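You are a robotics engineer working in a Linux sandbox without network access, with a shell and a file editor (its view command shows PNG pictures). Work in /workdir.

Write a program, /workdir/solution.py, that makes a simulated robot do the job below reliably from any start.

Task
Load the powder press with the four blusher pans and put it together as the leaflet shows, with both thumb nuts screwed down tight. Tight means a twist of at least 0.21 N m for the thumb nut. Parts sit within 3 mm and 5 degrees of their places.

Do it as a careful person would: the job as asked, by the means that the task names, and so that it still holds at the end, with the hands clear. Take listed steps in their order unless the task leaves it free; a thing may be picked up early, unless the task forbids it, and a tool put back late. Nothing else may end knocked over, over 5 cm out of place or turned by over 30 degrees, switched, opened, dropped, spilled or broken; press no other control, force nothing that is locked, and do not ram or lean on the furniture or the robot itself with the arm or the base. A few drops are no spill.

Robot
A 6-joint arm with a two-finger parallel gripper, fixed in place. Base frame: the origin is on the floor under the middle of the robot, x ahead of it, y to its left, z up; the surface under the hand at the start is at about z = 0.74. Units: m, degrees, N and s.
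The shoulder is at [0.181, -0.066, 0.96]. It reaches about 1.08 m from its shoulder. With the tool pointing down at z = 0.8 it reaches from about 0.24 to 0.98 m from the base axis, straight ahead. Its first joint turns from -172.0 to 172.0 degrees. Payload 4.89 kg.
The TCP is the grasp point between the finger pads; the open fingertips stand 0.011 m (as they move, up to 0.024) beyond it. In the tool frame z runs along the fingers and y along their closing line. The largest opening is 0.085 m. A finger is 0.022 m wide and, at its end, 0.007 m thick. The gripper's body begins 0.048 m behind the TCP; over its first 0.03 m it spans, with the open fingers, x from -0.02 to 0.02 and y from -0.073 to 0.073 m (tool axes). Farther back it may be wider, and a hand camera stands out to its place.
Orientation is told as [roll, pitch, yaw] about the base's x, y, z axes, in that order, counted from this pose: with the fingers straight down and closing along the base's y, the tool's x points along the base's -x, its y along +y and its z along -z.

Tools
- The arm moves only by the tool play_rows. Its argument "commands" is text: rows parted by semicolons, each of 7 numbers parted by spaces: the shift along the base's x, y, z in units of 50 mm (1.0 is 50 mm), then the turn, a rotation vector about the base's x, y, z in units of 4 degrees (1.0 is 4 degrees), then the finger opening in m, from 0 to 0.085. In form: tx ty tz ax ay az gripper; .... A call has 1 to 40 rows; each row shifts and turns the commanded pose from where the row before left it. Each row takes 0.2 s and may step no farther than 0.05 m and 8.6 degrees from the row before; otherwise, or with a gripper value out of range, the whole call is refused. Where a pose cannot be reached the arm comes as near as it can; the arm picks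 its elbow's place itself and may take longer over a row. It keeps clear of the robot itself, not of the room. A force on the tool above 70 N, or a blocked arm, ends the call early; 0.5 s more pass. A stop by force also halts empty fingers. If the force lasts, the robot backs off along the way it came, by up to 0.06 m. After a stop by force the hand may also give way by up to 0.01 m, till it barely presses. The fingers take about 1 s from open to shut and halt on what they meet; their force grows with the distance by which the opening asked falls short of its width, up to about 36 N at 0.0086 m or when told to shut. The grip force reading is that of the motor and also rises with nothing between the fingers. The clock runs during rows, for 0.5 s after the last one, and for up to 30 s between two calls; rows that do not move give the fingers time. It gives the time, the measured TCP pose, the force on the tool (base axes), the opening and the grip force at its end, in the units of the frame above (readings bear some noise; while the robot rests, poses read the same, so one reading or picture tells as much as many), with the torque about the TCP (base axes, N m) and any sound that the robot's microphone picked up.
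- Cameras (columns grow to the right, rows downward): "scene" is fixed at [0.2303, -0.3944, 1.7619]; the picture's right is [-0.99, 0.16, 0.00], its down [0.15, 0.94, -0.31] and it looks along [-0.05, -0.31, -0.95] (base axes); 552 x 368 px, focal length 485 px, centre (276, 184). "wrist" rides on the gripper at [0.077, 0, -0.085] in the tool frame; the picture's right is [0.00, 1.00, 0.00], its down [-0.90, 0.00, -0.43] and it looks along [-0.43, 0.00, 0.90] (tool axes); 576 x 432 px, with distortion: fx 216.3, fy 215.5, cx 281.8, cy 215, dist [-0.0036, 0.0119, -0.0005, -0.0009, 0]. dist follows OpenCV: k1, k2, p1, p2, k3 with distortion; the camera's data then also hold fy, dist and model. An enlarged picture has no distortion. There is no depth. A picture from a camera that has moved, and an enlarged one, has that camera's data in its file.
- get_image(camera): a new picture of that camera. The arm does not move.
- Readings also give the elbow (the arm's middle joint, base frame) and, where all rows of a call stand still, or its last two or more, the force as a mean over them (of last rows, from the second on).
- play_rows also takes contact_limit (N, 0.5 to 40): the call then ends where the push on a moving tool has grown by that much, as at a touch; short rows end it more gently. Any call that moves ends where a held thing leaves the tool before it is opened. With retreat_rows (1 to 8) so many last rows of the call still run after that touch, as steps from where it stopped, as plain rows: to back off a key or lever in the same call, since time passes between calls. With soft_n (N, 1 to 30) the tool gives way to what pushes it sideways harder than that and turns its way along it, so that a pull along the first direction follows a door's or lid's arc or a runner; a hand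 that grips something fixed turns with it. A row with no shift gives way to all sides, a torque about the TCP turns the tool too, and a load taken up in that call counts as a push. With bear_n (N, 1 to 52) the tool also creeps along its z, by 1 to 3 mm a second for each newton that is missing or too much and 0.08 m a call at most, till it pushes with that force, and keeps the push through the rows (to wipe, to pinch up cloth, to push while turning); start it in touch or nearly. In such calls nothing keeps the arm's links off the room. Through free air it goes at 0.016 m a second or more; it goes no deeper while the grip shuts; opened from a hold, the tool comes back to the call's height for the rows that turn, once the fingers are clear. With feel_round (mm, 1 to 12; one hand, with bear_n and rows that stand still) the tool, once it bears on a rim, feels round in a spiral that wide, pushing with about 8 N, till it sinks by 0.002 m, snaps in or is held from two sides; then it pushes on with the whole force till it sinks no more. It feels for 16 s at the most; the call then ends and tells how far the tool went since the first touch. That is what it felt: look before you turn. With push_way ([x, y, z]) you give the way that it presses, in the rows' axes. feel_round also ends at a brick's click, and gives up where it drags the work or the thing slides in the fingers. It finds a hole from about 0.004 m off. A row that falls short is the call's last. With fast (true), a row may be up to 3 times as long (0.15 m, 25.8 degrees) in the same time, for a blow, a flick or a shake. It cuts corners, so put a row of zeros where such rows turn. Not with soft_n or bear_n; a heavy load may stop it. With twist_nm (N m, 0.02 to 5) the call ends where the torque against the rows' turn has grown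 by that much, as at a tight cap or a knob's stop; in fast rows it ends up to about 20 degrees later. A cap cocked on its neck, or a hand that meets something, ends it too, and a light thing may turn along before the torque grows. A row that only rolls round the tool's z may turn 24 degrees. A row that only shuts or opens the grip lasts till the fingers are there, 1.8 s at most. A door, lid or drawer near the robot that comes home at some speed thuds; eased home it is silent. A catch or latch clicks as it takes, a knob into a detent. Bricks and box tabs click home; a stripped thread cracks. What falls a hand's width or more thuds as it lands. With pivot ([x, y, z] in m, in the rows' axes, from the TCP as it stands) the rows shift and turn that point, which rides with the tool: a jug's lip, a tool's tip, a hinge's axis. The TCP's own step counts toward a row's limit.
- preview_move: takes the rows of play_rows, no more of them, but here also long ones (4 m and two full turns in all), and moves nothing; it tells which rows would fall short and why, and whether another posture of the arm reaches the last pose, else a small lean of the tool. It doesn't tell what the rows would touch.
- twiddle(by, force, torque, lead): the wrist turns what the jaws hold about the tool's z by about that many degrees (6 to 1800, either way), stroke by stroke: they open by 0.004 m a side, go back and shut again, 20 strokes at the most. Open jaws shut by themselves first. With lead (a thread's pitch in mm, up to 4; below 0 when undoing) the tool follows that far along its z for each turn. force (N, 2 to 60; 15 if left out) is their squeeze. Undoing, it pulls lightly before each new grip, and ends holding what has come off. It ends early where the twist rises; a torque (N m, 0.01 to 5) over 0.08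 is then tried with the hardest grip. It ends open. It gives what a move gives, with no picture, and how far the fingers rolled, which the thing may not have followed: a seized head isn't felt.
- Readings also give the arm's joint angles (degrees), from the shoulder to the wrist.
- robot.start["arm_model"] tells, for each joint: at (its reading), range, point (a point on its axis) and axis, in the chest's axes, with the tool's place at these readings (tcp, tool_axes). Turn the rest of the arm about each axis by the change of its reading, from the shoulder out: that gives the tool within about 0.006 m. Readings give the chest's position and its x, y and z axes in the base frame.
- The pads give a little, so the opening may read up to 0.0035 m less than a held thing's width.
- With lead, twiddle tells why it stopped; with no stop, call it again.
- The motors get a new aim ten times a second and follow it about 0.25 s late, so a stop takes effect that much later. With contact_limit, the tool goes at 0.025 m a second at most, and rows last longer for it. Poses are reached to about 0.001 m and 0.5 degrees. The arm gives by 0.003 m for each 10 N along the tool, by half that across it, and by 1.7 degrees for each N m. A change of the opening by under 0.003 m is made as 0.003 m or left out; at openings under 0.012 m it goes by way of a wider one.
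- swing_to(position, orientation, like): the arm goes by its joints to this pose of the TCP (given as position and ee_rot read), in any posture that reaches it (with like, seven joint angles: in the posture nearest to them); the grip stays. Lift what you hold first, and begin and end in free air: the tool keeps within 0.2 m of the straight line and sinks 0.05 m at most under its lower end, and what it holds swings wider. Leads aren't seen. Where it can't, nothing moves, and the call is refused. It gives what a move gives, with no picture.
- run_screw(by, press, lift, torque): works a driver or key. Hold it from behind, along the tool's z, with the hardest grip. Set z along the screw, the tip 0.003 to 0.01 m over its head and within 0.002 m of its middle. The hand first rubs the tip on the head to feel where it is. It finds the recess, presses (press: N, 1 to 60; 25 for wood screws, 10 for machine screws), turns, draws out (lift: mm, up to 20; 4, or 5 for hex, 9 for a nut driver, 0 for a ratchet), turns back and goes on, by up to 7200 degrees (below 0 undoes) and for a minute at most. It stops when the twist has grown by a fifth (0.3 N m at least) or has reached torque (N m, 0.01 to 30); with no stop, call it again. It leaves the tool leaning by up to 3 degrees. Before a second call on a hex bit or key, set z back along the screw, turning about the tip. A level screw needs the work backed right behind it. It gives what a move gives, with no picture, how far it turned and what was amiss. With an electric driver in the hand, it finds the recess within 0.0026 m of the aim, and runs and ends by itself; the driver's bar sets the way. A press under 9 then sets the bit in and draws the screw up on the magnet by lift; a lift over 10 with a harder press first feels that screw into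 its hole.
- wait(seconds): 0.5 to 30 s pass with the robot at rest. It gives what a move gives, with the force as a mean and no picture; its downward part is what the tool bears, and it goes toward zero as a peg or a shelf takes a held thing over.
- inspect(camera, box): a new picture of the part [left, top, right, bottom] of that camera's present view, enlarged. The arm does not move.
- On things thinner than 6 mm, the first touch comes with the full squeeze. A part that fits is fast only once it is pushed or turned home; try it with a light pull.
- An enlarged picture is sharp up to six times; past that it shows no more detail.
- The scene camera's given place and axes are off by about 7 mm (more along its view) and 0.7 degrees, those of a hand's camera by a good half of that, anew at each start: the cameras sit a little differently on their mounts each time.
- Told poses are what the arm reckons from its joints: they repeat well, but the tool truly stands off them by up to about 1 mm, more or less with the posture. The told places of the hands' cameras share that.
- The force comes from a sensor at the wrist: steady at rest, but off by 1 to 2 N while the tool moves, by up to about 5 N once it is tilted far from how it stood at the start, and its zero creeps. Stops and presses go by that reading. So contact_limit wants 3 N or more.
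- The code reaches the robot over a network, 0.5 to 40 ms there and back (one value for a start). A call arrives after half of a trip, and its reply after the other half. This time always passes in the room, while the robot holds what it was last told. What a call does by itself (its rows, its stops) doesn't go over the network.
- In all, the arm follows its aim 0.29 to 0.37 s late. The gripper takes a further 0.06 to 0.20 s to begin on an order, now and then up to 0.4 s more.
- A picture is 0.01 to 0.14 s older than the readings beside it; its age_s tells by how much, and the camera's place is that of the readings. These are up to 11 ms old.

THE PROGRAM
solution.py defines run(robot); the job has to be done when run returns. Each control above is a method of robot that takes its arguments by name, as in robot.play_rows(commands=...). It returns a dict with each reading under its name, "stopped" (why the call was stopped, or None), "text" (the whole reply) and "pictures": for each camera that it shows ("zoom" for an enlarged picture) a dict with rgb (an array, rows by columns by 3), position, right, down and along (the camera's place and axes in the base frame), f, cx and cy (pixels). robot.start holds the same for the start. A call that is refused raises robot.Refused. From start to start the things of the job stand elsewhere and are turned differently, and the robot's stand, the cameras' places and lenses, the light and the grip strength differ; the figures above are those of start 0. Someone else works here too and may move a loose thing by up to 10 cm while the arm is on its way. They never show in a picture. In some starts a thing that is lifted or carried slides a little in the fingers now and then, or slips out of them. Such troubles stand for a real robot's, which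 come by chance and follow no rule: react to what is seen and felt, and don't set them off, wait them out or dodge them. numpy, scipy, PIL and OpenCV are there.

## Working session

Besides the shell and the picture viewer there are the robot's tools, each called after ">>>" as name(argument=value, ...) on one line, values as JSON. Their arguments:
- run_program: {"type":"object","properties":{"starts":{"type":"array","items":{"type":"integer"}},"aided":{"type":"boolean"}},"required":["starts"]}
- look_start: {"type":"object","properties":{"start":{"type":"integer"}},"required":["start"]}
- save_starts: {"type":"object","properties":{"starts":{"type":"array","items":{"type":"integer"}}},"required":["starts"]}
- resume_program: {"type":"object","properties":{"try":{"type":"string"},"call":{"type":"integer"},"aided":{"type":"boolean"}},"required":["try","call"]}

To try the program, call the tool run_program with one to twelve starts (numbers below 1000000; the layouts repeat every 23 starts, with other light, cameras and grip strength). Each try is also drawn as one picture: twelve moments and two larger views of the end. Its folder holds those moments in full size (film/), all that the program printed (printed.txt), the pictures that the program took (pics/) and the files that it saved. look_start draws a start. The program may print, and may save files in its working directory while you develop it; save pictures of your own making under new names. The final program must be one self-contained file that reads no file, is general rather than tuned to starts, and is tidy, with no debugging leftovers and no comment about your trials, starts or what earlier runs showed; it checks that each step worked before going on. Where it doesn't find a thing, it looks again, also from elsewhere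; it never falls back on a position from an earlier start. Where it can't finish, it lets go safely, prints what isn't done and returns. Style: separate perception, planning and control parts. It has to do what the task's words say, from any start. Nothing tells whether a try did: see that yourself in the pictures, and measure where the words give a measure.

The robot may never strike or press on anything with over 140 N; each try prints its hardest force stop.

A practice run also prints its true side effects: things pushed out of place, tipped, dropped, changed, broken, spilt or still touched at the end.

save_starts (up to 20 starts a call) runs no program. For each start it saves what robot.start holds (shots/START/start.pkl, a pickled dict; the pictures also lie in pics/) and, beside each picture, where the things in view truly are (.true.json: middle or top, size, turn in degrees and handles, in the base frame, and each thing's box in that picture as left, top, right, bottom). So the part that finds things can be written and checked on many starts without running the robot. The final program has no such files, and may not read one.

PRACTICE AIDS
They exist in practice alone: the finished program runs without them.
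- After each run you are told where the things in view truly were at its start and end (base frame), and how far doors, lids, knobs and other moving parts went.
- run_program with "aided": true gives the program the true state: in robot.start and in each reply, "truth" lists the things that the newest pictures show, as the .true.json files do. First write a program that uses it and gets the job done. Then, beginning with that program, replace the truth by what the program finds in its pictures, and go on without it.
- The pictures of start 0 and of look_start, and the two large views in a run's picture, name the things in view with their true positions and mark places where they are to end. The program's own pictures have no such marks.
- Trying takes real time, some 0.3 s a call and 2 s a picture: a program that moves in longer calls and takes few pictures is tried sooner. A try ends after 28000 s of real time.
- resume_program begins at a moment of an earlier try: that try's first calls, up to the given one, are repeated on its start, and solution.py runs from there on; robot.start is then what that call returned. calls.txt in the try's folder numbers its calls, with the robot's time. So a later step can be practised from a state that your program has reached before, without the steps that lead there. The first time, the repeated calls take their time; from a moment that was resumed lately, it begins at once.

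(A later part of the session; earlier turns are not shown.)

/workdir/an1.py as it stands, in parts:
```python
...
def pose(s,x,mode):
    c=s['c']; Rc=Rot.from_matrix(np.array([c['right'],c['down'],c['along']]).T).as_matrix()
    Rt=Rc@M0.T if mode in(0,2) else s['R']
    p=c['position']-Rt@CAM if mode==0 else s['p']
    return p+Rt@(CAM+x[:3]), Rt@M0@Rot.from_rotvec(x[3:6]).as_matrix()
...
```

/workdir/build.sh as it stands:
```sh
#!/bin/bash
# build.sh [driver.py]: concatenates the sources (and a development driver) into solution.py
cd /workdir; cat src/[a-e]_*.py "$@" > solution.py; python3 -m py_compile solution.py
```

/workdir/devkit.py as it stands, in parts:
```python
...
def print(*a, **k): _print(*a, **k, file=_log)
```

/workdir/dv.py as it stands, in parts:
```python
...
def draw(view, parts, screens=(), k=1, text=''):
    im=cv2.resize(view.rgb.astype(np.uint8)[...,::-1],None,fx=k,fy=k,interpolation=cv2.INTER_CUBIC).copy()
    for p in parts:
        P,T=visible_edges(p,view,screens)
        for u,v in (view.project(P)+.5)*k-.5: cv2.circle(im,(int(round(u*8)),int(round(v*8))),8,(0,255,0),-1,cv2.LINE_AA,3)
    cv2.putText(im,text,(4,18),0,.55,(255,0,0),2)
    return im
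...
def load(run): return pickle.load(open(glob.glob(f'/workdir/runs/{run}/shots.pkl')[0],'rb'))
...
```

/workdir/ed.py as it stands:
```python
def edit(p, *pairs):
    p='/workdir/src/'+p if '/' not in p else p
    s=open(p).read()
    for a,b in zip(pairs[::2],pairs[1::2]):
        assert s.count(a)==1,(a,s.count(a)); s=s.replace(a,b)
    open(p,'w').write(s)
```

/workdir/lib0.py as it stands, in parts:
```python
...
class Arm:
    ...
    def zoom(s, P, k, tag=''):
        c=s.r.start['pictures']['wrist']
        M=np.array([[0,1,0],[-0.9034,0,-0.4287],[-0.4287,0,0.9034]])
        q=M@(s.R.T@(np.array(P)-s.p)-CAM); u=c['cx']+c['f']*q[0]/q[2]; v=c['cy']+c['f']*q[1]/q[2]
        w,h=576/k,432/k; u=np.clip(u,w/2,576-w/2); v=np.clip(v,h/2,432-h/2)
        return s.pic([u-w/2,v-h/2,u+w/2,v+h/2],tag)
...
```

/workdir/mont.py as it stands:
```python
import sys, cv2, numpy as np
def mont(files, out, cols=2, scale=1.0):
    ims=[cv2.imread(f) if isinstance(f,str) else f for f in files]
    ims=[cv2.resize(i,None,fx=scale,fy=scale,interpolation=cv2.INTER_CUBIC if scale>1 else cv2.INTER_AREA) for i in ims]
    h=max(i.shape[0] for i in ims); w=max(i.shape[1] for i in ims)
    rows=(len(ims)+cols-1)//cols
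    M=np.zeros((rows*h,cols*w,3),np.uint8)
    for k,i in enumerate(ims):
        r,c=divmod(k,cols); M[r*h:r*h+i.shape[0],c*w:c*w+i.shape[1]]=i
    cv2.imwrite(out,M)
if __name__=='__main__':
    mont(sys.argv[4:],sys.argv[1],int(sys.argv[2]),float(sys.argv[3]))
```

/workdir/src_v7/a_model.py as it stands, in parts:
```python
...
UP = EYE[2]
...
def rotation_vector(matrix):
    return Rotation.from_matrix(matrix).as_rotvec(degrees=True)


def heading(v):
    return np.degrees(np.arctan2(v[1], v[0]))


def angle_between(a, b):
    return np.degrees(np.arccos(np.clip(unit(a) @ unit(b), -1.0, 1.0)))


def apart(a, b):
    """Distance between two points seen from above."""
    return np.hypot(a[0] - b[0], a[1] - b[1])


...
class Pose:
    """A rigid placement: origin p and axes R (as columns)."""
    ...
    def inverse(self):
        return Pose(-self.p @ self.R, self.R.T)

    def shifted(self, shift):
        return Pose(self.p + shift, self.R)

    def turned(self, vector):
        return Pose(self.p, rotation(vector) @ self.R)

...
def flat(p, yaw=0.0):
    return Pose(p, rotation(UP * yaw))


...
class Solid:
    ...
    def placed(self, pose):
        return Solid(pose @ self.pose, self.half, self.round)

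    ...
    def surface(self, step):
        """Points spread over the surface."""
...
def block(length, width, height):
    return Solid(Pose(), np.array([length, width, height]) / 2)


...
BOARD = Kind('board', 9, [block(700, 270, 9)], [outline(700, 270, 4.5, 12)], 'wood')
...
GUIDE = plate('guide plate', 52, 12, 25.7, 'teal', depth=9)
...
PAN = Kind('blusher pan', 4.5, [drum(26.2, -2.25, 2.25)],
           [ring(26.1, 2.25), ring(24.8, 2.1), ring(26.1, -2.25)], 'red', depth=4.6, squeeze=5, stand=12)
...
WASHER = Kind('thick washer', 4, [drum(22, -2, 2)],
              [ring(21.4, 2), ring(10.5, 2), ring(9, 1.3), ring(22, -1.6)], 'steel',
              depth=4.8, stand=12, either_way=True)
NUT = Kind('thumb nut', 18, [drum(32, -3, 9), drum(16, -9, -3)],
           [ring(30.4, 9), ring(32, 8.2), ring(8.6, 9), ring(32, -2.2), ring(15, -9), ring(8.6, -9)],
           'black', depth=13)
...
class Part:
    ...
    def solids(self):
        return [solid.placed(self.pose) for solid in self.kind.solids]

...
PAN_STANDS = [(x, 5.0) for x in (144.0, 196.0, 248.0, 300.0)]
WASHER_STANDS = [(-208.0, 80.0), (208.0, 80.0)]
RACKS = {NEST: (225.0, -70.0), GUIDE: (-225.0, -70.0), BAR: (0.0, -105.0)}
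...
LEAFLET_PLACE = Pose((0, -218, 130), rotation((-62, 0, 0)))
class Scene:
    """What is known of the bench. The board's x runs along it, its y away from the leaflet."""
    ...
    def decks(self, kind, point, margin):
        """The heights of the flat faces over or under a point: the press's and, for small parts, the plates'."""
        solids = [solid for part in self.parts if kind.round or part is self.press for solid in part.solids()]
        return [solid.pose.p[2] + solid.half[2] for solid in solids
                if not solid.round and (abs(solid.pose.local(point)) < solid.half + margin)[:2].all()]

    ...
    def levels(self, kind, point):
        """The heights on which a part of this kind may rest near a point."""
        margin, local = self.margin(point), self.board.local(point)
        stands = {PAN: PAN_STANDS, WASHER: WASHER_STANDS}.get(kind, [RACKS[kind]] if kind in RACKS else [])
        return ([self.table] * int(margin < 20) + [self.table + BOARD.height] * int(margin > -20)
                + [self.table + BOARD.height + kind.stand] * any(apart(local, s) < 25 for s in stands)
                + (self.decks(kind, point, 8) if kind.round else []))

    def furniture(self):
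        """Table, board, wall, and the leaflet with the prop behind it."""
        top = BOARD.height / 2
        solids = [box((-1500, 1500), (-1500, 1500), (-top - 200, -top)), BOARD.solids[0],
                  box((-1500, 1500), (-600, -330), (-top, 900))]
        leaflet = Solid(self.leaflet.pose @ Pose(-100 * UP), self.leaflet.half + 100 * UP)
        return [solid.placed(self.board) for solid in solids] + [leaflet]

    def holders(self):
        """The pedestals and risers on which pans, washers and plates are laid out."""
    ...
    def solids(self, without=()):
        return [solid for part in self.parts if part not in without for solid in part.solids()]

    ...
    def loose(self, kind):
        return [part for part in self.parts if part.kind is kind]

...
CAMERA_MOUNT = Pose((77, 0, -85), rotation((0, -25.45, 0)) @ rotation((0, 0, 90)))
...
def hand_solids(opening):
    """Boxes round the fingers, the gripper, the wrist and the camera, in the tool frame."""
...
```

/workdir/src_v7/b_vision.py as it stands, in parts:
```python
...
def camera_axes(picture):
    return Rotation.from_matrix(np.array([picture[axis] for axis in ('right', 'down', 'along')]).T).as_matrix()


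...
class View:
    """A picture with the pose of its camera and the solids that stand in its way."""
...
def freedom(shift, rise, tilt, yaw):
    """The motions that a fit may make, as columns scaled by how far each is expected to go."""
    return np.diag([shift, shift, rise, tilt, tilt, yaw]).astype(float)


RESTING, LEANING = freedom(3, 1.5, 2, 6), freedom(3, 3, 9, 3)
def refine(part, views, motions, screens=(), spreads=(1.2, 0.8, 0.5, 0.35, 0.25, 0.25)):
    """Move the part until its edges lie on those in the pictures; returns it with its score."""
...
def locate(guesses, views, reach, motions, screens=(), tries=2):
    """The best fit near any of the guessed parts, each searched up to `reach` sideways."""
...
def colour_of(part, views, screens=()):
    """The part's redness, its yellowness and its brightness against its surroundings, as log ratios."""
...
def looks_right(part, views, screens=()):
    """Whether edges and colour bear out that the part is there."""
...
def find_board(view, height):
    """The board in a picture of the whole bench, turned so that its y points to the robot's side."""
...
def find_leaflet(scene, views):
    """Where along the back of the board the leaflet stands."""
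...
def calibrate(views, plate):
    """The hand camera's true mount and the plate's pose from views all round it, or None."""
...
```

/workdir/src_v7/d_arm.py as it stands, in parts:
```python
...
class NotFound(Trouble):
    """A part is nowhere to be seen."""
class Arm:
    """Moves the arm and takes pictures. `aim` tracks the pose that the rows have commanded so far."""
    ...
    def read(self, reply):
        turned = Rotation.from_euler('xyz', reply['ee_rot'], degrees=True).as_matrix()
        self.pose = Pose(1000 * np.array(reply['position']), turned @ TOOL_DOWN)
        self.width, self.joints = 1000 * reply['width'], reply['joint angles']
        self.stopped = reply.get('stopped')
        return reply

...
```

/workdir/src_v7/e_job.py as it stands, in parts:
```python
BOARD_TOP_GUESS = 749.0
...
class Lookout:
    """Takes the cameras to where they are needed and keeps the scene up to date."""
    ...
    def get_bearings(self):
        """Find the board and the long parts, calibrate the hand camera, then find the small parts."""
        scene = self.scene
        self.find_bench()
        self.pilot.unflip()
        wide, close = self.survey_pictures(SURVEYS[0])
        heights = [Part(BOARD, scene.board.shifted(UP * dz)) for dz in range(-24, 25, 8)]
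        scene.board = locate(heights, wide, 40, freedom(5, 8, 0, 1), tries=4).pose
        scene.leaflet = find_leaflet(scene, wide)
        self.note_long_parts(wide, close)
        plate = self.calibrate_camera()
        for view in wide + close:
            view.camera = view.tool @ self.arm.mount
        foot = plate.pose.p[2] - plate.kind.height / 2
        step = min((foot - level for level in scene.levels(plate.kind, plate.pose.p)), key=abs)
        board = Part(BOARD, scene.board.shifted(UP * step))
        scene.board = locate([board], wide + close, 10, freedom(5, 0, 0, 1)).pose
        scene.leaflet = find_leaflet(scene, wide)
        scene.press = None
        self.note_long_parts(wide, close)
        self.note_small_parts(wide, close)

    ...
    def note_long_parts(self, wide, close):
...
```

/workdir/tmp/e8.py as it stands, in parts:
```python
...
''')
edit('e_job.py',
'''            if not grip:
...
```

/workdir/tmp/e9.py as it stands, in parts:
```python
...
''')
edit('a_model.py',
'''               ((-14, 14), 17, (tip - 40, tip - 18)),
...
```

View /workdir/tmp/a.png

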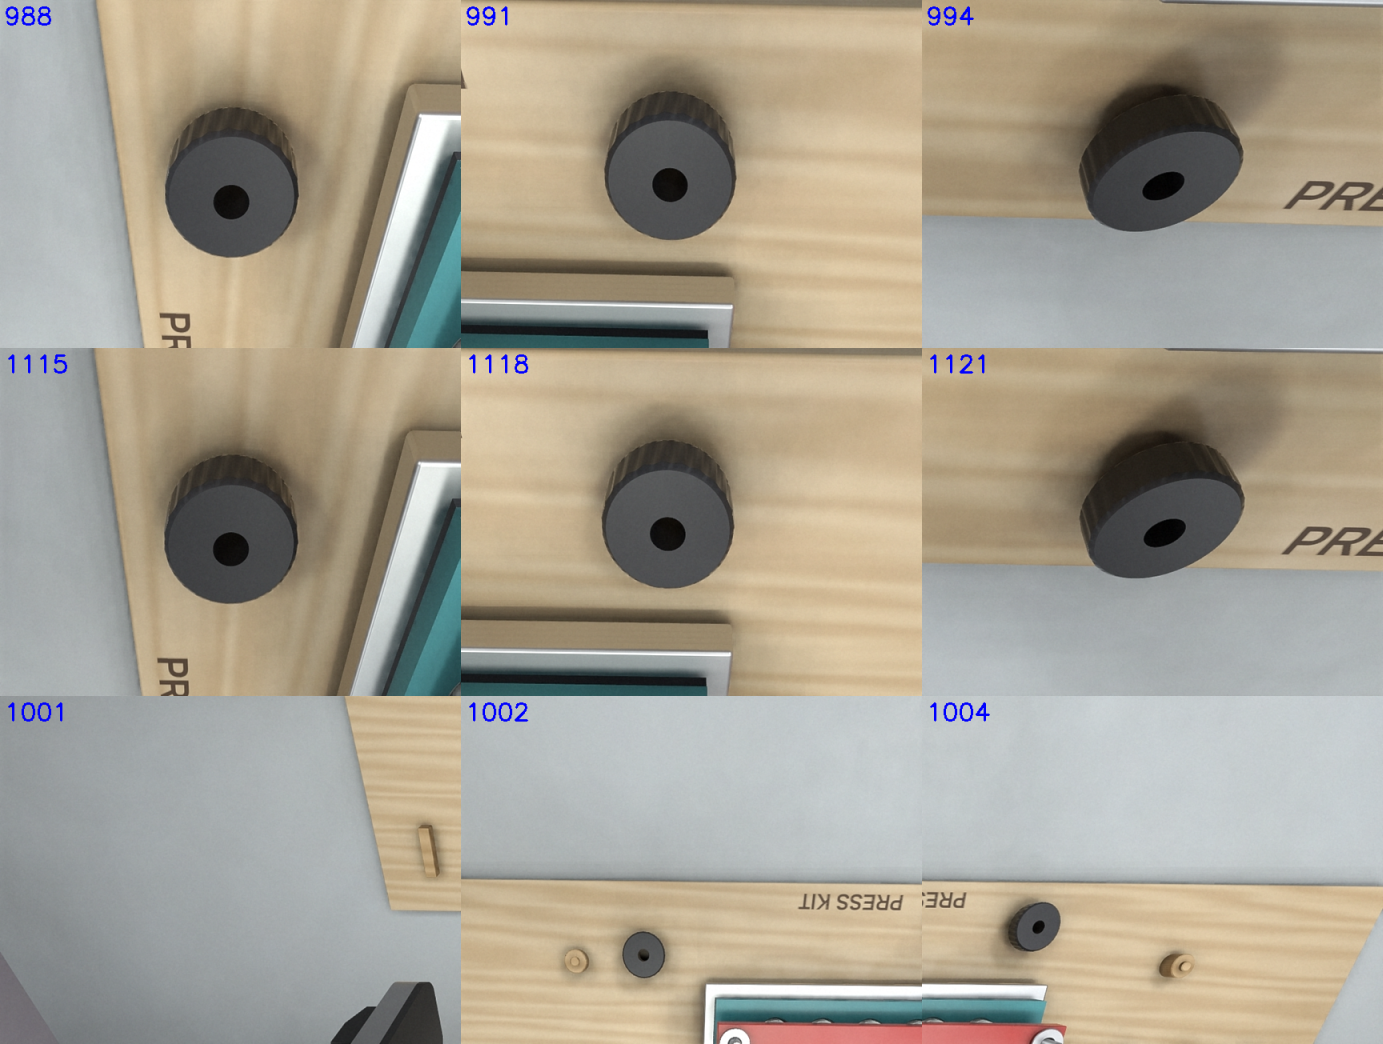

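>>> save_starts(starts=[16,12,13,14,15,17])

```text
shots/16: start.pkl, pics/000_scene.true.json, pics/000_wrist.true.json
shots/12: start.pkl, pics/000_scene.true.json, pics/000_wrist.true.json
shots/13: start.pkl, pics/000_scene.true.json, pics/000_wrist.true.json
shots/14: start.pkl, pics/000_scene.true.json, pics/000_wrist.true.json
shots/15: start.pkl, pics/000_scene.true.json, pics/000_wrist.true.json
shots/17: start.pkl, pics/000_scene.true.json, pics/000_wrist.true.json
```

```bash
cd /workdir; head -75 runs/034_start16/calls.txt | awk '{printf "%s:%d:%s ", $1,$2,substr($4,1,2)} END{print ""}'; ls runs/034_start16/pics/*.png | xargs -n1 basename | awk -F_ '{print $1}' | sort -n | head -45 | tr '\n' ' '
```

```text
1:0:ge 2:0:pr 3:4:pl 4:4:in 5:4:in 6:4:in 7:4:in 8:4:in 9:4:in 10:4:in 11:4:pr 12:7:pl 13:7:in 14:7:in 15:7:in 16:7:in 17:7:in 18:7:in 19:7:in 20:24:pr 21:26:pl 22:26:in 23:26:pr 24:28:pl 25:28:in 26:28:pr 27:30:pl 28:30:in 29:30:pr 30:32:pl 31:32:in 32:32:pr 33:34:pl 34:34:in 35:34:pr 36:35:pl 37:35:in 38:35:pr 39:38:pl 40:38:in 41:38:pr 42:43:pl 43:43:in 44:44:pr 45:46:pl 46:46:in 47:46:pr 48:47:pl 49:47:in 50:77:pr 51:85:pl 52:85:in 53:85:pr 54:93:pl 55:93:in 56:93:pr 57:95:pl 58:95:in 59:97:pr 60:97:pr 61:102:pl 62:102:in 63:103:pr 64:103:pr 65:104:pl 66:104:in 67:105:pl 68:106:pl 69:108:pl 70:109:pl 71:110:pl 72:112:pl 73:112:pr 74:113:pl 75:113:in 
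000 000 001 004 005 006 007 008 009 010 014 015 016 017 018 019 020 024 027 031 034 037 041 044 048 051 054 059 063 066 071 075 085 090 093 095 098 100 102 111 115 119 124 132 137 
```

```bash
cd /workdir; cat > t27.py <<'EOF'
exec(open('dv.py').read())
import json
for s in (0,12,13,14,15,16,17):
    try: st=pickle.load(open(f'shots/{s}/start.pkl','rb'))
    except Exception: continue
    c=st['pictures']['wrist']; a=Arm.__new__(Arm); a.read(st)
    m=a.pose.inverse()@Pose(1000*np.array(c['position']),camera_axes(c))
    print(s,m.p,rotation_vector(m.R@CAMERA_MOUNT.R.T),c['f'],c['fy'],c['cx'],c['cy'],c['dist'])
def pv(run,n,mount=CAMERA_MOUNT,w=85):
    f=glob.glob(f'runs/{run}/pics/{n:03d}_*.png')[0]; c=json.load(open(f[:-3]+'json')); c['rgb']=cv2.imread(f)[...,::-1]
    tool=Pose(1000*np.array(c['position']),camera_axes(c))@CAMERA_MOUNT.inverse()
    v=View(c,tool@mount,[h.placed(tool) for h in hand_solids(w)[:-2]]); v.tool=tool; return v
if __name__=='__main__':
    run='034_start16'
    views=[pv(run,n) for n in (24,27,31,34,37,41,44,48,51,54)]
    plate=Part(GUIDE,flat((5,-807,765),180))
    out=calibrate(views,plate); m,p=out
    print('mount',m.p,rotation_vector(m.R@CAMERA_MOUNT.R.T),'plate',p.p,heading(p.x),angle_between(p.z,UP))
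    for v in views:
        r=refine(Part(GUIDE,p),[v],freedom(.01,.01,.01,.01)); print('%.2f'%r.score,end=' ')
    print()
    mont([draw(v,[Part(GUIDE,p)]) for v in views],'tmp/a.png',4,0.6)
    V=[pv(run,n,m) for n in (988,991,994)]
    nut=Part(NUT,flat((318,-632,758)))
    for vs in ([V[0]],[V[1]],[V[2]],V[:2],V):
        r=locate([nut],vs,10,RESTING); print(r.pose.p,'%.2f'%r.score,colour_of(r,vs),looks_right(r,vs))
EOF
python3 t27.py
```

```text
0 [ 77.1  -1.  -84.6] [-0.01  0.06 -0.04] 216.3 215.5 281.8 215.0 [-0.    0.01 -0.   -0.    0.  ]
12 [ 75.6   0.3 -84.7] [ 0.03 -0.05 -0.01] 216.3 215.5 281.8 215.0 [-0.    0.01 -0.   -0.    0.  ]
13 [ 78.1  -1.3 -84.8] [-0.02 -0.11  0.04] 216.3 215.5 281.8 215.0 [-0.    0.01 -0.   -0.    0.  ]
14 [ 78.4    0.22 -84.7 ] [-0.01 -0.08  0.06] 216.3 215.5 281.8 215.0 [-0.    0.01 -0.   -0.    0.  ]
15 [ 75.1  -0.3 -84.7] [-0.02  0.02  0.12] 216.3 215.5 281.8 215.0 [-0.    0.01 -0.   -0.    0.  ]
16 [ 75.5  -0.6 -84.5] [-0.04 -0.07 -0.04] 216.3 215.5 281.8 215.0 [-0.    0.01 -0.   -0.    0.  ]
17 [ 76.15  -0.97 -84.77] [-0.09 -0.02  0.02] 216.3 215.5 281.8 215.0 [-0.    0.01 -0.   -0.    0.  ]
mount [ 73.53  -2.78 -74.94] [ 0.21 -0.07 -0.69] plate [   6.6  -807.29  764.62] -179.88662656424154 0.28360086261034195
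0.80 0.67 0.74 0.79 0.73 0.72 0.79 0.67 0.76 0.66 
[ 319.19 -632.36  757.46] 0.72 [-0.01 -0.02 -0.68] True
[ 319.61 -632.62  757.21] 0.75 [-0.01 -0.01 -0.66] True
[ 319.   -632.32  757.56] 0.75 [-0.01 -0.02 -0.66] True
[ 319.59 -632.26  757.92] 0.71 [-0.01 -0.02 -0.67] True
[ 319.4  -632.38  757.78] 0.68 [-0.01 -0.02 -0.67] True
```

```bash
cd /workdir; cat > t28.py <<'EOF'
__name__='x'
exec(open('t27.py').read().replace("for s in (0,12,13,14,15,16,17)","for s in ()"))
def replay(run):
    ns=sorted({int(f.split('/')[-1].split('_')[0]) for f in glob.glob(f'runs/{run}/pics/*zoom.png')})
    c=json.load(open(f'runs/{run}/pics/001_scene.json')); c['rgb']=cv2.imread(f'runs/{run}/pics/001_scene.png')[...,::-1]
    scene=Scene(); board=find_board(View(c,Pose(1000*np.array(c['position']),camera_axes(c))),BOARD_TOP_GUESS)
    scene.board=board.pose; print(run,'scene cam board',board.pose.p)
    scene.leaflet = block(560, 316, 5).placed(board.pose @ LEAFLET_PLACE)
    V=[pv(run,n) for n in ns[:24]]; wide=[V[0],V[7]]; close=V[1:7]+V[8:14]
    L=Lookout(None,scene,None)
    heights = [Part(BOARD, scene.board.shifted(UP * dz)) for dz in range(-24, 25, 8)]
    scene.board = locate(heights, wide, 40, freedom(5, 8, 0, 1), tries=4).pose; print('  wide board',scene.board.p)
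    scene.leaflet = find_leaflet(scene, wide)
    L.note_long_parts(wide, close); print('  ',[(p.kind.name,p.pose.p,round(p.score,2)) for p in scene.parts])
    plate=scene.loose(GUIDE)[0]
    m,plate.pose=calibrate(V[14:],plate); print('  mount',m.p,'plate',plate.pose.p)
    for view in wide+close: view.camera=view.tool@m
    foot = plate.pose.p[2] - plate.kind.height / 2
    print('  foot',foot,'levels',scene.levels(plate.kind, plate.pose.p))
    for dz in range(-24,25,4):
        b=locate([Part(BOARD,scene.board.shifted(UP*dz))],wide+close,10,freedom(5,0,0,1)); print('    z %.1f s %.2f'%(b.pose.p[2],b.score),end='')
    print()
    return scene,wide,close,plate,m
for r in sys.argv[1:]: replay(r)
EOF
python3 t28.py 034_start16 034_start12 034_start13 034_start14 034_start15 034_start17
```

```text
034_start16 scene cam board [ 218.54 -725.73  736.64]
  wide board [ 236.25 -729.14  752.38]
   [('press base', array([ 235.49, -701.93,  765.99]), np.float64(0.47)), ('nest plate', array([ 459.34, -804.3 ,  770.67]), np.float64(0.46)), ('guide plate', array([   8.99, -802.64,  772.15]), np.float64(0.39)), ('pressure bar', array([ 233.98, -836.01,  774.42]), np.float64(0.42))]
  mount [ 73.53  -2.78 -74.95] plate [   6.61 -807.29  764.62]
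  foot 758.6217953664092 levels [np.float64(756.8813340973956), np.float64(766.8813340973956)]
    z 728.4 s 0.41    z 732.4 s 0.43    z 736.4 s 0.51    z 740.4 s 0.57    z 744.4 s 0.59    z 748.4 s 0.46    z 752.4 s 0.38    z 756.4 s 0.44    z 760.4 s 0.50    z 764.4 s 0.46    z 768.4 s 0.42    z 772.4 s 0.46    z 776.4 s 0.38
034_start12 scene cam board [ 279.42 -737.11  733.57]
  wide board [ 278.86 -737.36  744.25]
   [('press base', array([ 273.19, -674.48,  757.84]), np.float64(0.49)), ('nest plate', array([ 506.05, -806.27,  759.59]), np.float64(0.55)), ('guide plate', array([  55.75, -807.06,  768.47]), np.float64(0.49)), ('pressure bar', array([ 280.5 , -840.22,  767.34]), np.float64(0.43))]
  mount [ 76.68  -0.43 -83.58] plate [  56.29 -806.54  764.79]
  foot 758.7938121302324 levels [np.float64(748.747917944156), np.float64(758.747917944156)]
    z 720.2 s 0.30    z 724.2 s 0.31    z 728.2 s 0.32    z 732.2 s 0.41    z 736.2 s 0.46    z 740.2 s 0.46    z 744.2 s 0.61    z 748.2 s 0.36    z 752.2 s 0.47    z 756.2 s 0.54    z 760.2 s 0.36    z 764.2 s 0.41    z 768.2 s 0.37
034_start13 scene cam board [ 232.52 -732.06  736.85]
  wide board [ 226.3  -742.57  744.04]
   [('press base', array([ 258.  , -692.46,  758.37]), np.float64(0.57)), ('nest plate', array([ 450.25, -812.72,  762.37]), np.float64(0.59)), ('guide plate', array([   0.55, -811.02,  765.16]), np.float64(0.53)), ('pressure bar', array([ 225.37, -845.91,  765.85]), np.float64(0.52))]
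  mount [ 81.36   2.56 -84.26] plate [   4.24 -807.72  764.67]
  foot 758.665703418785 levels [np.float64(748.5365333590534), np.float64(758.5365333590534)]
    z 720.0 s 0.39    z 724.0 s 0.31    z 728.0 s 0.38    z 732.0 s 0.34    z 736.0 s 0.40    z 740.0 s 0.52    z 744.0 s 0.64    z 748.0 s 0.48    z 752.0 s 0.38    z 756.0 s 0.47    z 760.0 s 0.37    z 764.0 s 0.42    z 768.0 s 0.38
034_start14 scene cam board [ 159.67 -731.62  741.69]
  wide board [ 176.44 -738.85  738.94]
   [('press base', array([ 161.4 , -639.08,  750.65]), np.float64(0.6)), ('nest plate', array([ 401.67, -809.16,  755.61]), np.float64(0.67)), ('guide plate', array([ -49.41, -807.81,  760.24]), np.float64(0.63)), ('pressure bar', array([ 175.83, -843.36,  760.3 ]), np.float64(0.67))]
  mount [ 77.24   2.28 -89.51] plate [ -46.31 -807.26  765.3 ]
  foot 759.3039088630262 levels [np.float64(743.435110230357), np.float64(753.435110230357)]
    z 714.9 s 0.35    z 718.9 s 0.35    z 722.9 s 0.36    z 726.9 s 0.39    z 730.9 s 0.39    z 734.9 s 0.44    z 738.9 s 0.41    z 742.9 s 0.70    z 746.9 s 0.51    z 750.9 s 0.45    z 754.9 s 0.49    z 758.9 s 0.41    z 762.9 s 0.33
034_start15 scene cam board [431.14 614.79 754.48]
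  wide board [436.29 602.38 756.38]
   [('press base', array([406.79, 585.34, 754.44]), np.float64(0.49)), ('nest plate', array([320.08, 815.54, 757.2 ]), np.float64(0.68)), ('guide plate', array([637.13, 495.57, 755.55]), np.float64(0.69)), ('pressure bar', array([503.11, 680.49, 758.26]), np.float64(0.67))]
  mount [ 77.82   1.86 -89.95] plate [638.35 495.61 764.71]
  foot 758.7075452720406 levels [np.float64(760.8805468339825), np.float64(770.8805468339825)]
    z 732.4 s 0.50    z 736.4 s 0.47    z 740.4 s 0.56    z 744.4 s 0.58    z 748.4 s 0.48    z 752.4 s 0.41    z 756.4 s 0.42    z 760.4 s 0.51    z 764.4 s 0.52    z 768.4 s 0.42    z 772.4 s 0.47    z 776.4 s 0.46    z 780.4 s 0.42
034_start17 scene cam board [ 181.15 -784.06  740.01]
  wide board [ 181.94 -793.35  743.54]
   [('press base', array([ 182.27, -763.62,  757.05]), np.float64(0.45)), ('nest plate', array([ 406.93, -864.46,  760.42]), np.float64(0.6)), ('guide plate', array([ -43.19, -861.54,  765.79]), np.float64(0.52)), ('pressure bar', array([ 181.48, -896.86,  765.42]), np.float64(0.52))]
  mount [ 82.04  -2.72 -83.93] plate [ -44.27 -857.64  764.39]
  foot 758.3923117648447 levels [np.float64(748.044796332284), np.float64(758.044796332284)]
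    z 719.5 s 0.35    z 723.5 s 0.34    z 727.5 s 0.31    z 731.5 s 0.36    z 735.5 s 0.42    z 739.5 s 0.44    z 743.5 s 0.64    z 747.5 s 0.40    z 751.5 s 0.35    z 755.5 s 0.31    z 759.5 s 0.47    z 763.5 s 0.42    z 767.5 s 0.35
```

```bash
cd /workdir; grep -n "levels(" src/*.py; cat > tmp/e1.py <<'EOF'
from ed import edit
edit('a_model.py', '''        """The heights on which a part of this kind may rest near a point."""
        margin, local = self.margin(point), self.board.local(point)
        stands = {PAN: PAN_STANDS, WASHER: WASHER_STANDS}.get(kind, [RACKS[kind]] if kind in RACKS else [])
        return ([self.table] * int(margin < 20) + [self.table + BOARD.height] * int(margin > -20)
                + [self.table + BOARD.height + kind.stand] * any(apart(local, s) < 25 for s in stands)
                + (self.decks(kind, point, 8) if kind.round else []))
''', '''        """The heights on which a small part of this kind may rest near a point."""
        margin, local = self.margin(point), self.board.local(point)
        stands = {PAN: PAN_STANDS, WASHER: WASHER_STANDS}.get(kind, [])
        return ([self.table] * int(margin < 20) + [self.table + BOARD.height] * int(margin > -20)
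                + [self.table + BOARD.height + kind.stand] * any(apart(local, s) < 25 for s in stands)
                + self.decks(kind, point, 8))

    def support(self, plate):
        """The height on which a level plate rests: that of the highest fixture under it."""
        points = plate.solids()[0].surface(5)
        return max(solid.pose.p[2] + solid.half[2] for solid in self.furniture()[:2] + self.holders()
                   if (abs(solid.pose.local(points)) < solid.half)[:, :2].all(1).any())
''')
edit('e_job.py', '''        foot = plate.pose.p[2] - plate.kind.height / 2
        step = min((foot - level for level in scene.levels(plate.kind, plate.pose.p)), key=abs)
        board = Part(BOARD, scene.board.shifted(UP * step))
''', '''        foot = plate.pose.p[2] - plate.kind.height / 2
        board = Part(BOARD, scene.board.shifted(UP * (foot - scene.support(plate))))
''')
EOF
PYTHONPATH=. python3 tmp/e1.py; cat > t29.py <<'EOF'
# replays get_bearings on a run's saved pictures, with the told camera mount put further off
__name__='x'
exec(open('t27.py').read().replace("for s in (0,12,13,14,15,16,17)","for s in ()"))
import re
class FakeArm:
    def __init__(s,run,mount): s.run,s.mount=run,mount
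class FakePilot:
    def unflip(s): pass
def bearings(run,mount):
    ns=sorted({int(f.split('/')[-1].split('_')[0]) for f in glob.glob(f'runs/{run}/pics/*zoom.png')})
    c=json.load(open(f'runs/{run}/pics/001_scene.json')); c['rgb']=cv2.imread(f'runs/{run}/pics/001_scene.png')[...,::-1]
    scene=Scene(); arm=FakeArm(run,mount); L=Lookout(arm,scene,FakePilot())
    def bench():
        scene.board=find_board(View(c,Pose(1000*np.array(c['position']),camera_axes(c))),BOARD_TOP_GUESS).pose
        scene.leaflet = block(560, 316, 5).placed(scene.board @ LEAFLET_PLACE)
    def survey(places):
        V=[pv(run,n,arm.mount) for n in ns[:14]]; return [V[0],V[7]],V[1:7]+V[8:14]
    def cal():
        if not scene.loose(GUIDE): raise NotFound('guide')
        plate=scene.loose(GUIDE)[0]; f=calibrate([pv(run,n,arm.mount) for n in ns[14:24]],plate)
        if not f: raise NotFound('calibration')
        arm.mount,plate.pose=f; return plate
    L.find_bench,L.survey_pictures,L.calibrate_camera=bench,survey,cal
    if SMALL is False: L.note_small_parts=lambda *a:None
    L.get_bearings(); return scene,arm.mount
SMALL=False
rng=np.random.default_rng(int(sys.argv[1]))
for run in sys.argv[2:]:
    sc,true=bearings(run,CAMERA_MOUNT); print(run,'board',sc.board.p,'mount',true.p-CAMERA_MOUNT.p,len(sc.parts),flush=True)
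    for dz in (-15,15,-11,11):
        e=np.r_[rng.normal(0,3,2),0]+CAMERA_MOUNT.z*dz; r=rng.normal(0,.45,3)
        try:
            s2,m=bearings(run,true.shifted(e).turned(r)); print('   off',e,r,'board',s2.board.p-sc.board.p,'mount',m.p-true.p,len(s2.parts),flush=True)
        except Trouble as t: print('   off',e,r,'FAIL',t,flush=True)
EOF
(timeout 570 python3 t29.py 1 034_start16 034_start12 034_start14 > tmp/o1.txt 2>&1 & timeout 570 python3 t29.py 2 034_start15 034_start13 034_start17 > tmp/o2.txt 2>&1; wait); cat tmp/o1.txt tmp/o2.txt
```

```text
src/a_model.py:317:    def levels(self, kind, point):
src/b_vision.py:267:    groups = [group for kind in kinds for group in attitudes(kind, point, scene.levels(kind, point))]
src/e_job.py:32:        step = min((foot - level for level in scene.levels(plate.kind, plate.pose.p)), key=abs)
034_start16 board [ 233.08 -737.17  744.12] mount [-3.47 -2.78 10.05] 4
   off [  7.48   2.46 -13.54] [ 0.15 -0.59  0.41] board [-0.02  0.79 -0.  ] mount [ 0.01 -0.01  0.02] 4
   off [-5.11 -1.61 13.54] [0.26 0.16 0.13] board [-0.02  0.75 -0.  ] mount [ 0.   -0.    0.02] 4
   off [ 4.81  1.64 -9.93] [-0.33 -0.07 -0.22] board [0.03 0.14 0.  ] mount [-0.   -0.01  0.  ] 4
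   off [-2.93  0.12  9.93] [-0.13 -0.35 -0.12] board [ 0.01 -0.02 -0.  ] mount [ 0.   -0.    0.01] 4
034_start12 board [ 280.88 -736.39  744.29] mount [-0.32 -0.43  1.42] 4
   off [  6.47  -0.83 -13.54] [ 0.58  0.45 -1.22] board [0.01 0.26 0.  ] mount [-0. -0.  0.] 4
   off [-12.11  -0.52  13.54] [-0.19  0.1   0.1 ] board [-0.   -8.43 -0.  ] mount [ 0. -0.  0.] 4
   off [11.08 -3.34 -9.93] [-0.17  0.92  0.29] board [ 0.24 26.88 -0.  ] mount [0. 0. 0.] 4
   off [-2.74 -1.54  9.93] [-0.74  0.08  0.05] board [ 0.16 -0.13  0.  ] mount [-0.01 -0.01 -0.01] 4
034_start14 board [ 179.56 -736.53  744.8 ] mount [ 0.24  2.28 -4.51] 4
   off [  2.76  -2.05 -13.54] [-0.03 -0.43 -0.04] board [ 0.04 -0.57  0.  ] mount [0. 0. 0.] 4
   off [-6.16  0.11 13.54] [-0.23  0.27  0.4 ] board [-0.03  0.04  0.  ] mount [-0.01  0.01 -0.01] 4
   off [ 5.69 -2.45 -9.93] [ 0.33 -0.23  0.4 ] board [ 0.    0.03 -0.  ] mount [0.01 0.   0.01] 4
   off [-7.94  2.74  9.93] [-0.01 -0.56 -0.14] board [-0.01 -8.64  0.  ] mount [ 0.01 -0.    0.  ] 4
034_start15 board [430.22 607.25 744.21] mount [ 0.82  1.86 -4.95] 4
   off [  7.01  -1.57 -13.54] [-0.19 -1.1   0.81] board [-0.92 -0.83 -0.01] mount [ 0.02 -0.    0.01] 4
   off [-3.01 -0.98 13.54] [ 0.35  0.13 -0.25] board [-0.54 -0.66  0.01] mount [0.01 0.01 0.  ] 4
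   off [ 7.66 -0.93 -9.93] [-0.15 -0.36  0.2 ] board [-0.46 -0.55 -0.  ] mount [0.01 0.   0.  ] 4
   off [-5.02  1.64  9.93] [-0.27  0.06 -0.4 ] board [-0.41 -0.47 -0.  ] mount [ 0.01 -0.    0.  ] 4
034_start13 board [ 230.4  -736.87  744.17] mount [4.36 2.56 0.74] 4
   off [  8.97   0.56 -13.54] [ 0.15  0.18 -0.45] board [-0.27  2.41 -0.  ] mount [-0.  0.  0.] 4
   off [-4.1   6.17 13.54] [-0.74 -0.78 -0.68] board [ 0.24 -0.83  0.  ] mount [ 0.   -0.02 -0.  ] 4
   off [ 7.25  0.39 -9.93] [0.49 0.33 0.09] board [ 0.   -0.01  0.  ] mount [0. 0. 0.] 4
   off [-3.87 -0.51  9.93] [ 0.39 -0.51 -0.19] board [ 0.17 -0.71 -0.  ] mount [ 0.01 -0.    0.  ] 4
034_start17 board [ 178.99 -787.72  743.89] mount [ 5.04 -2.72  1.07] 4
   off [  7.17   5.4  -13.54] [-0.34 -0.49 -0.25] board [-0.05  0.64 -0.01] mount [0.01 0.   0.01] 4
   off [-3.54 -0.71 13.54] [ 0.6  -0.84  0.51] board [-0.04 -0.27  0.01] mount [-0.  0. -0.] 4
   off [ 7.83 -4.26 -9.93] [0.07 0.55 0.04] board [-0.09  1.41  0.02] mount [-0.02  0.   -0.01] 4
   off [-1.73  7.12  9.93] [ 0.12 -0.13 -0.35] board [-0.07  0.67  0.  ] mount [0. 0. 0.] 4
```

```bash
cd /workdir; cat > tmp/e1.py <<'EOF'
from ed import edit
edit('e_job.py', '''        scene.board = locate([board], wide + close, 10, freedom(5, 0, 0, 1)).pose
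''', '''        scene.board = max((locate([board], wide + close, reach, freedom(5, 0, 0, 1)) for reach in (12, 25, 45)),
                          key=lambda found: found.score).pose
''')
EOF
PYTHONPATH=. python3 tmp/e1.py; (timeout 575 python3 t29.py 1 034_start16 034_start12 034_start14 032_start185 032_start187 > tmp/o1.txt 2>&1 & timeout 575 python3 t29.py 2 034_start15 034_start13 034_start17 032_start190 032_start169 > tmp/o2.txt 2>&1; wait); cat tmp/o1.txt tmp/o2.txt | cut -c1-130
```

```text
034_start16 board [ 233.08 -737.15  744.12] mount [-3.47 -2.78 10.05] 4
   off [  7.48   2.46 -13.54] [ 0.15 -0.59  0.41] board [-0.02  0.75 -0.  ] mount [ 0.01 -0.01  0.02] 4
   off [-5.11 -1.61 13.54] [0.26 0.16 0.13] board [-0.01  0.75 -0.  ] mount [ 0.   -0.    0.02] 4
   off [ 4.81  1.64 -9.93] [-0.33 -0.07 -0.22] board [-0.05  0.78  0.  ] mount [-0.   -0.01  0.  ] 4
   off [-2.93  0.12  9.93] [-0.13 -0.35 -0.12] board [-0.02  0.8  -0.  ] mount [ 0.   -0.    0.01] 4
034_start12 board [ 280.98 -736.55  744.29] mount [-0.32 -0.43  1.42] 4
   off [  6.47  -0.83 -13.54] [ 0.58  0.45 -1.22] board [0.03 0.   0.  ] mount [-0. -0.  0.] 4
   off [-12.11  -0.52  13.54] [-0.19  0.1   0.1 ] board [-0.03  0.03 -0.  ] mount [ 0. -0.  0.] 4
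   off [11.08 -3.34 -9.93] [-0.17  0.92  0.29] board [ 0.    0.02 -0.  ] mount [0. 0. 0.] 4
   off [-2.74 -1.54  9.93] [-0.74  0.08  0.05] board [0.02 0.02 0.  ] mount [-0.01 -0.01 -0.01] 4
034_start14 board [ 179.54 -736.46  744.8 ] mount [ 0.24  2.28 -4.51] 4
   off [  2.76  -2.05 -13.54] [-0.03 -0.43 -0.04] board [ 0.04 -0.8   0.  ] mount [0. 0. 0.] 4
   off [-6.16  0.11 13.54] [-0.23  0.27  0.4 ] board [ 0.03 -0.02  0.  ] mount [-0.01  0.01 -0.01] 4
   off [ 5.69 -2.45 -9.93] [ 0.33 -0.23  0.4 ] board [-0.   -0.02 -0.  ] mount [0.01 0.   0.01] 4
   off [-7.94  2.74  9.93] [-0.01 -0.56 -0.14] board [ 0.05 -0.84  0.  ] mount [ 0.01 -0.    0.  ] 4
032_start185 board [ 328.39 -737.86  744.38] mount [-2.4  -3.62  1.02] 4
   off [  6.61   0.82 -13.54] [-0.44 -0.5   0.09] board [ 0.04 -0.01  0.  ] mount [ 0.   -0.   -0.01] 4
   off [-7.85  0.71 13.54] [ 0.34 -0.74  0.11] board [ 0.02 -0.02  0.  ] mount [ 0.01  0.   -0.01] 4
   off [ 8.4  -0.89 -9.93] [-0.36  0.34  0.11] board [0.05 0.01 0.  ] mount [-0.   -0.01 -0.01] 4
   off [-2.04 -1.04  9.93] [-0.67 -0.05 -0.2 ] board [0.01 0.01 0.01] mount [-0.01 -0.   -0.02] 4
034_start15 board [430.27 607.19 744.21] mount [ 0.82  1.86 -4.95] 4
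   off [  7.01  -1.57 -13.54] [-0.19 -1.1   0.81] board [-0.96 -0.86 -0.01] mount [ 0.02 -0.    0.01] 4
   off [-3.01 -0.98 13.54] [ 0.35  0.13 -0.25] board [-0.52 -0.51  0.01] mount [0.01 0.01 0.  ] 4
   off [ 7.66 -0.93 -9.93] [-0.15 -0.36  0.2 ] board [-0.49 -0.45 -0.  ] mount [0.01 0.   0.  ] 4
   off [-5.02  1.64  9.93] [-0.27  0.06 -0.4 ] board [-0.52 -0.48 -0.  ] mount [ 0.01 -0.    0.  ] 4
034_start13 board [ 230.42 -736.88  744.17] mount [4.36 2.56 0.74] 4
   off [  8.97   0.56 -13.54] [ 0.15  0.18 -0.45] board [-0.04 -0.01 -0.  ] mount [-0.  0.  0.] 4
   off [-4.1   6.17 13.54] [-0.74 -0.78 -0.68] board [ 0.18 -0.82  0.  ] mount [ 0.   -0.02 -0.  ] 4
   off [ 7.25  0.39 -9.93] [0.49 0.33 0.09] board [ 0.08 -0.8   0.  ] mount [0. 0. 0.] 4
   off [-3.87 -0.51  9.93] [ 0.39 -0.51 -0.19] board [ 0.06  0.47 -0.  ] mount [ 0.01 -0.    0.  ] 4
034_start17 board [ 178.98 -787.96  743.89] mount [ 5.04 -2.72  1.07] 4
   off [  7.17   5.4  -13.54] [-0.34 -0.49 -0.25] board [-0.02  0.02 -0.01] mount [0.01 0.   0.01] 4
   off [-3.54 -0.71 13.54] [ 0.6  -0.84  0.51] board [-0.04 -0.02  0.01] mount [-0.  0. -0.] 4
   off [ 7.83 -4.26 -9.93] [0.07 0.55 0.04] board [-0.03  0.    0.02] mount [-0.02  0.   -0.01] 4
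   off [-1.73  7.12  9.93] [ 0.12 -0.13 -0.35] board [-0.04  0.87  0.  ] mount [0. 0. 0.] 4
032_start190 board [ 180.15 -737.62  744.75] mount [ 3.32  0.19 -1.8 ] 4
   off [  8.39  -0.59 -13.54] [-0.08 -0.05  0.29] board [ 0.01 -0.01  0.  ] mount [-0. -0. -0.] 4
   off [-9.64 -4.59 13.54] [-1.1   0.54  0.03] board [-0.02  0.    0.  ] mount [-0.01 -0.01 -0.01] 4
   off [ 9.26 -0.03 -9.93] [-0.33  0.22 -0.03] board [-0.02 -0.    0.  ] mount [-0.    0.   -0.01] 4
   off [-8.49 -2.66  9.93] [0.8  0.16 0.19] board [-0.04 -0.01  0.  ] mount [ 0.  0. -0.] 4
```

```bash
cd /workdir; cat > surv.py <<'EOF'
import sys,glob
for d in sys.argv[1:]:
    L=[l.split() for l in open(d+'/calls.txt')]; ts=[]; run=0; tw=[]
    for l in L:
        run=run+1 if l[3]=='inspect' else 0
        if run==7: ts.append(int(float(l[1])))
        if l[3]=='twiddle': tw.append(int(float(l[1])))
    print(d.split('/')[1],'surveys at',ts,'twiddles',len(tw),'first',tw[:1])
EOF
python3 surv.py runs/032_start1{85,90,69} runs/034_start1{2,3,4,5,7}; python3 - <<'EOF'
import cv2
from mont import mont
ims=[cv2.imread(f'runs/{r}/film.png')[600:,660:1260] for r in ['032_start185','032_start190','032_start169','034_start12','034_start13','034_start14','034_start15','034_start17']]
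mont(ims,'tmp/a.png',3,0.85)
EOF
```

```text
032_start185 surveys at [4, 7, 527, 531, 533, 558, 561, 702, 705] twiddles 14 first [825]
032_start190 surveys at [3, 5, 954, 956, 958, 985, 988] twiddles 14 first [726]
032_start169 surveys at [3, 5, 500, 502] twiddles 14 first [728]
034_start12 surveys at [3, 6, 564, 567, 568, 591, 593] twiddles 14 first [807]
034_start13 surveys at [3, 5] twiddles 14 first [725]
034_start14 surveys at [3, 6] twiddles 14 first [738]
034_start15 surveys at [2, 5, 411, 413, 415, 437, 439] twiddles 14 first [759]
034_start17 surveys at [4, 7] twiddles 14 first [727]
```

View /workdir/tmp/a.png

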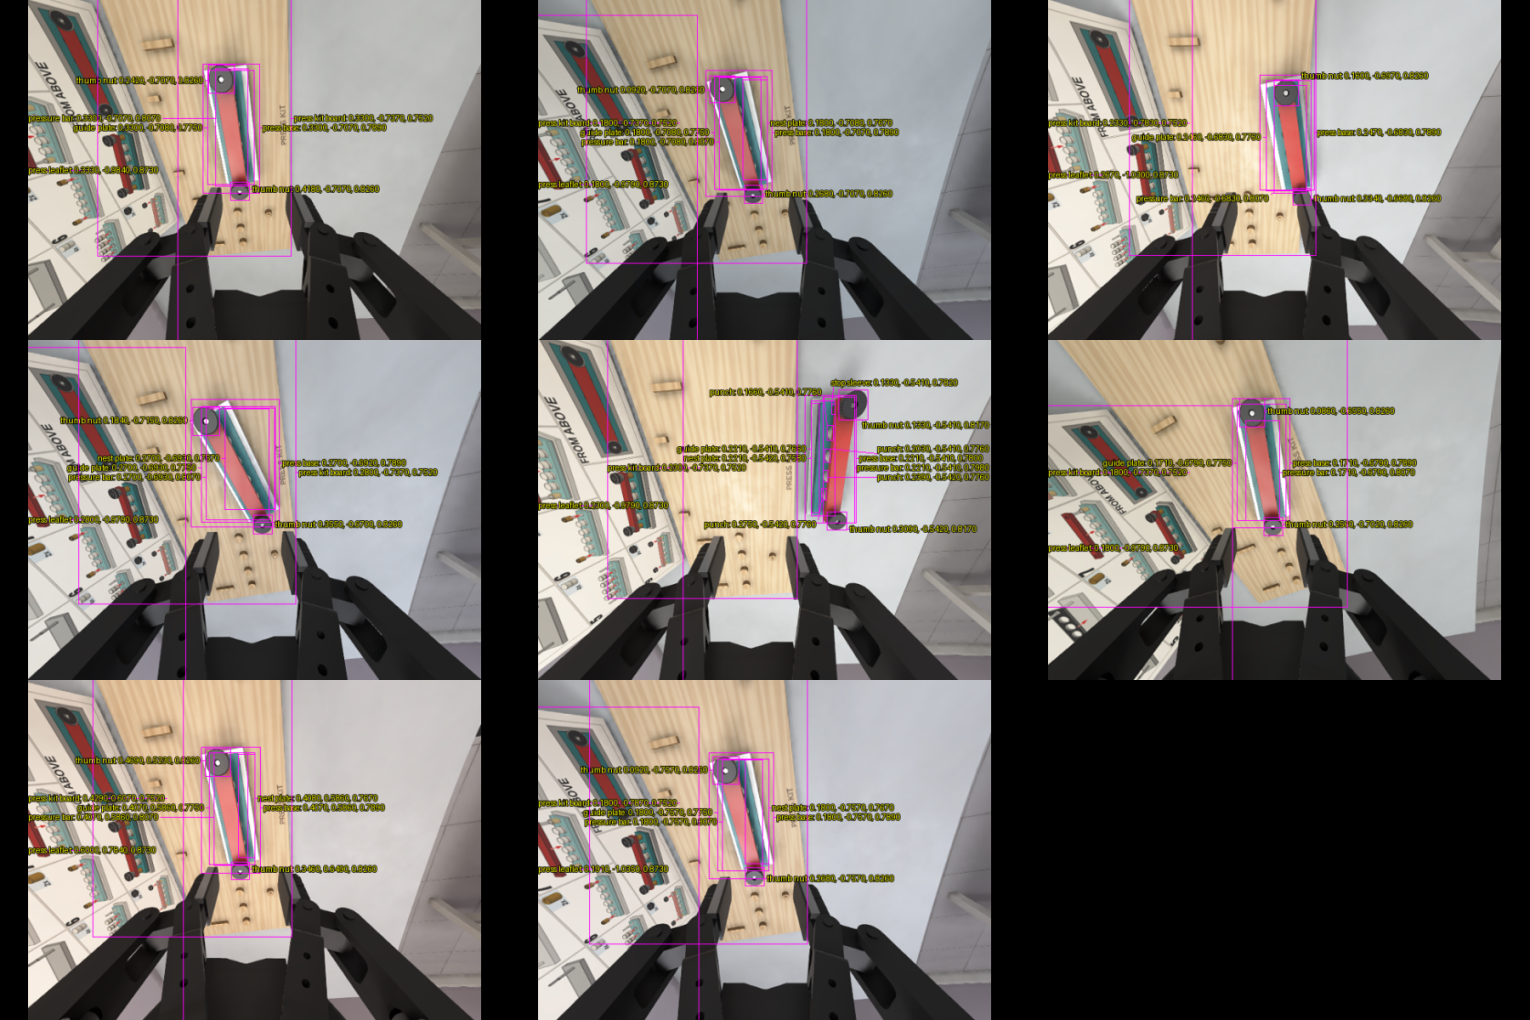

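```bash
cd /workdir; ./build.sh; awk 'length>120' solution.py | wc -l; diff solution.py runs/034_start12/solution.py; rm -rf src_v7; cp -r src src_v7
```

```text
0
318c318
<         """The heights on which a small part of this kind may rest near a point."""
---
>         """The heights on which a part of this kind may rest near a point."""
320c320
<         stands = {PAN: PAN_STANDS, WASHER: WASHER_STANDS}.get(kind, [])
---
>         stands = {PAN: PAN_STANDS, WASHER: WASHER_STANDS}.get(kind, [RACKS[kind]] if kind in RACKS else [])
323,329c323
<                 + self.decks(kind, point, 8))
< 
<     def support(self, plate):
<         """The height on which a level plate rests: that of the highest fixture under it."""
<         points = plate.solids()[0].surface(5)
<         return max(solid.pose.p[2] + solid.half[2] for solid in self.furniture()[:2] + self.holders()
<                    if (abs(solid.pose.local(points)) < solid.half)[:, :2].all(1).any())
---
>                 + (self.decks(kind, point, 8) if kind.round else []))
1364,1366c1358,1360
<         board = Part(BOARD, scene.board.shifted(UP * (foot - scene.support(plate))))
<         scene.board = max((locate([board], wide + close, reach, freedom(5, 0, 0, 1)) for reach in (12, 25, 45)),
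<                           key=lambda found: found.score).pose
---
>         step = min((foot - level for level in scene.levels(plate.kind, plate.pose.p)), key=abs)
>         board = Part(BOARD, scene.board.shifted(UP * step))
>         scene.board = locate([board], wide + close, 10, freedom(5, 0, 0, 1)).pose
```

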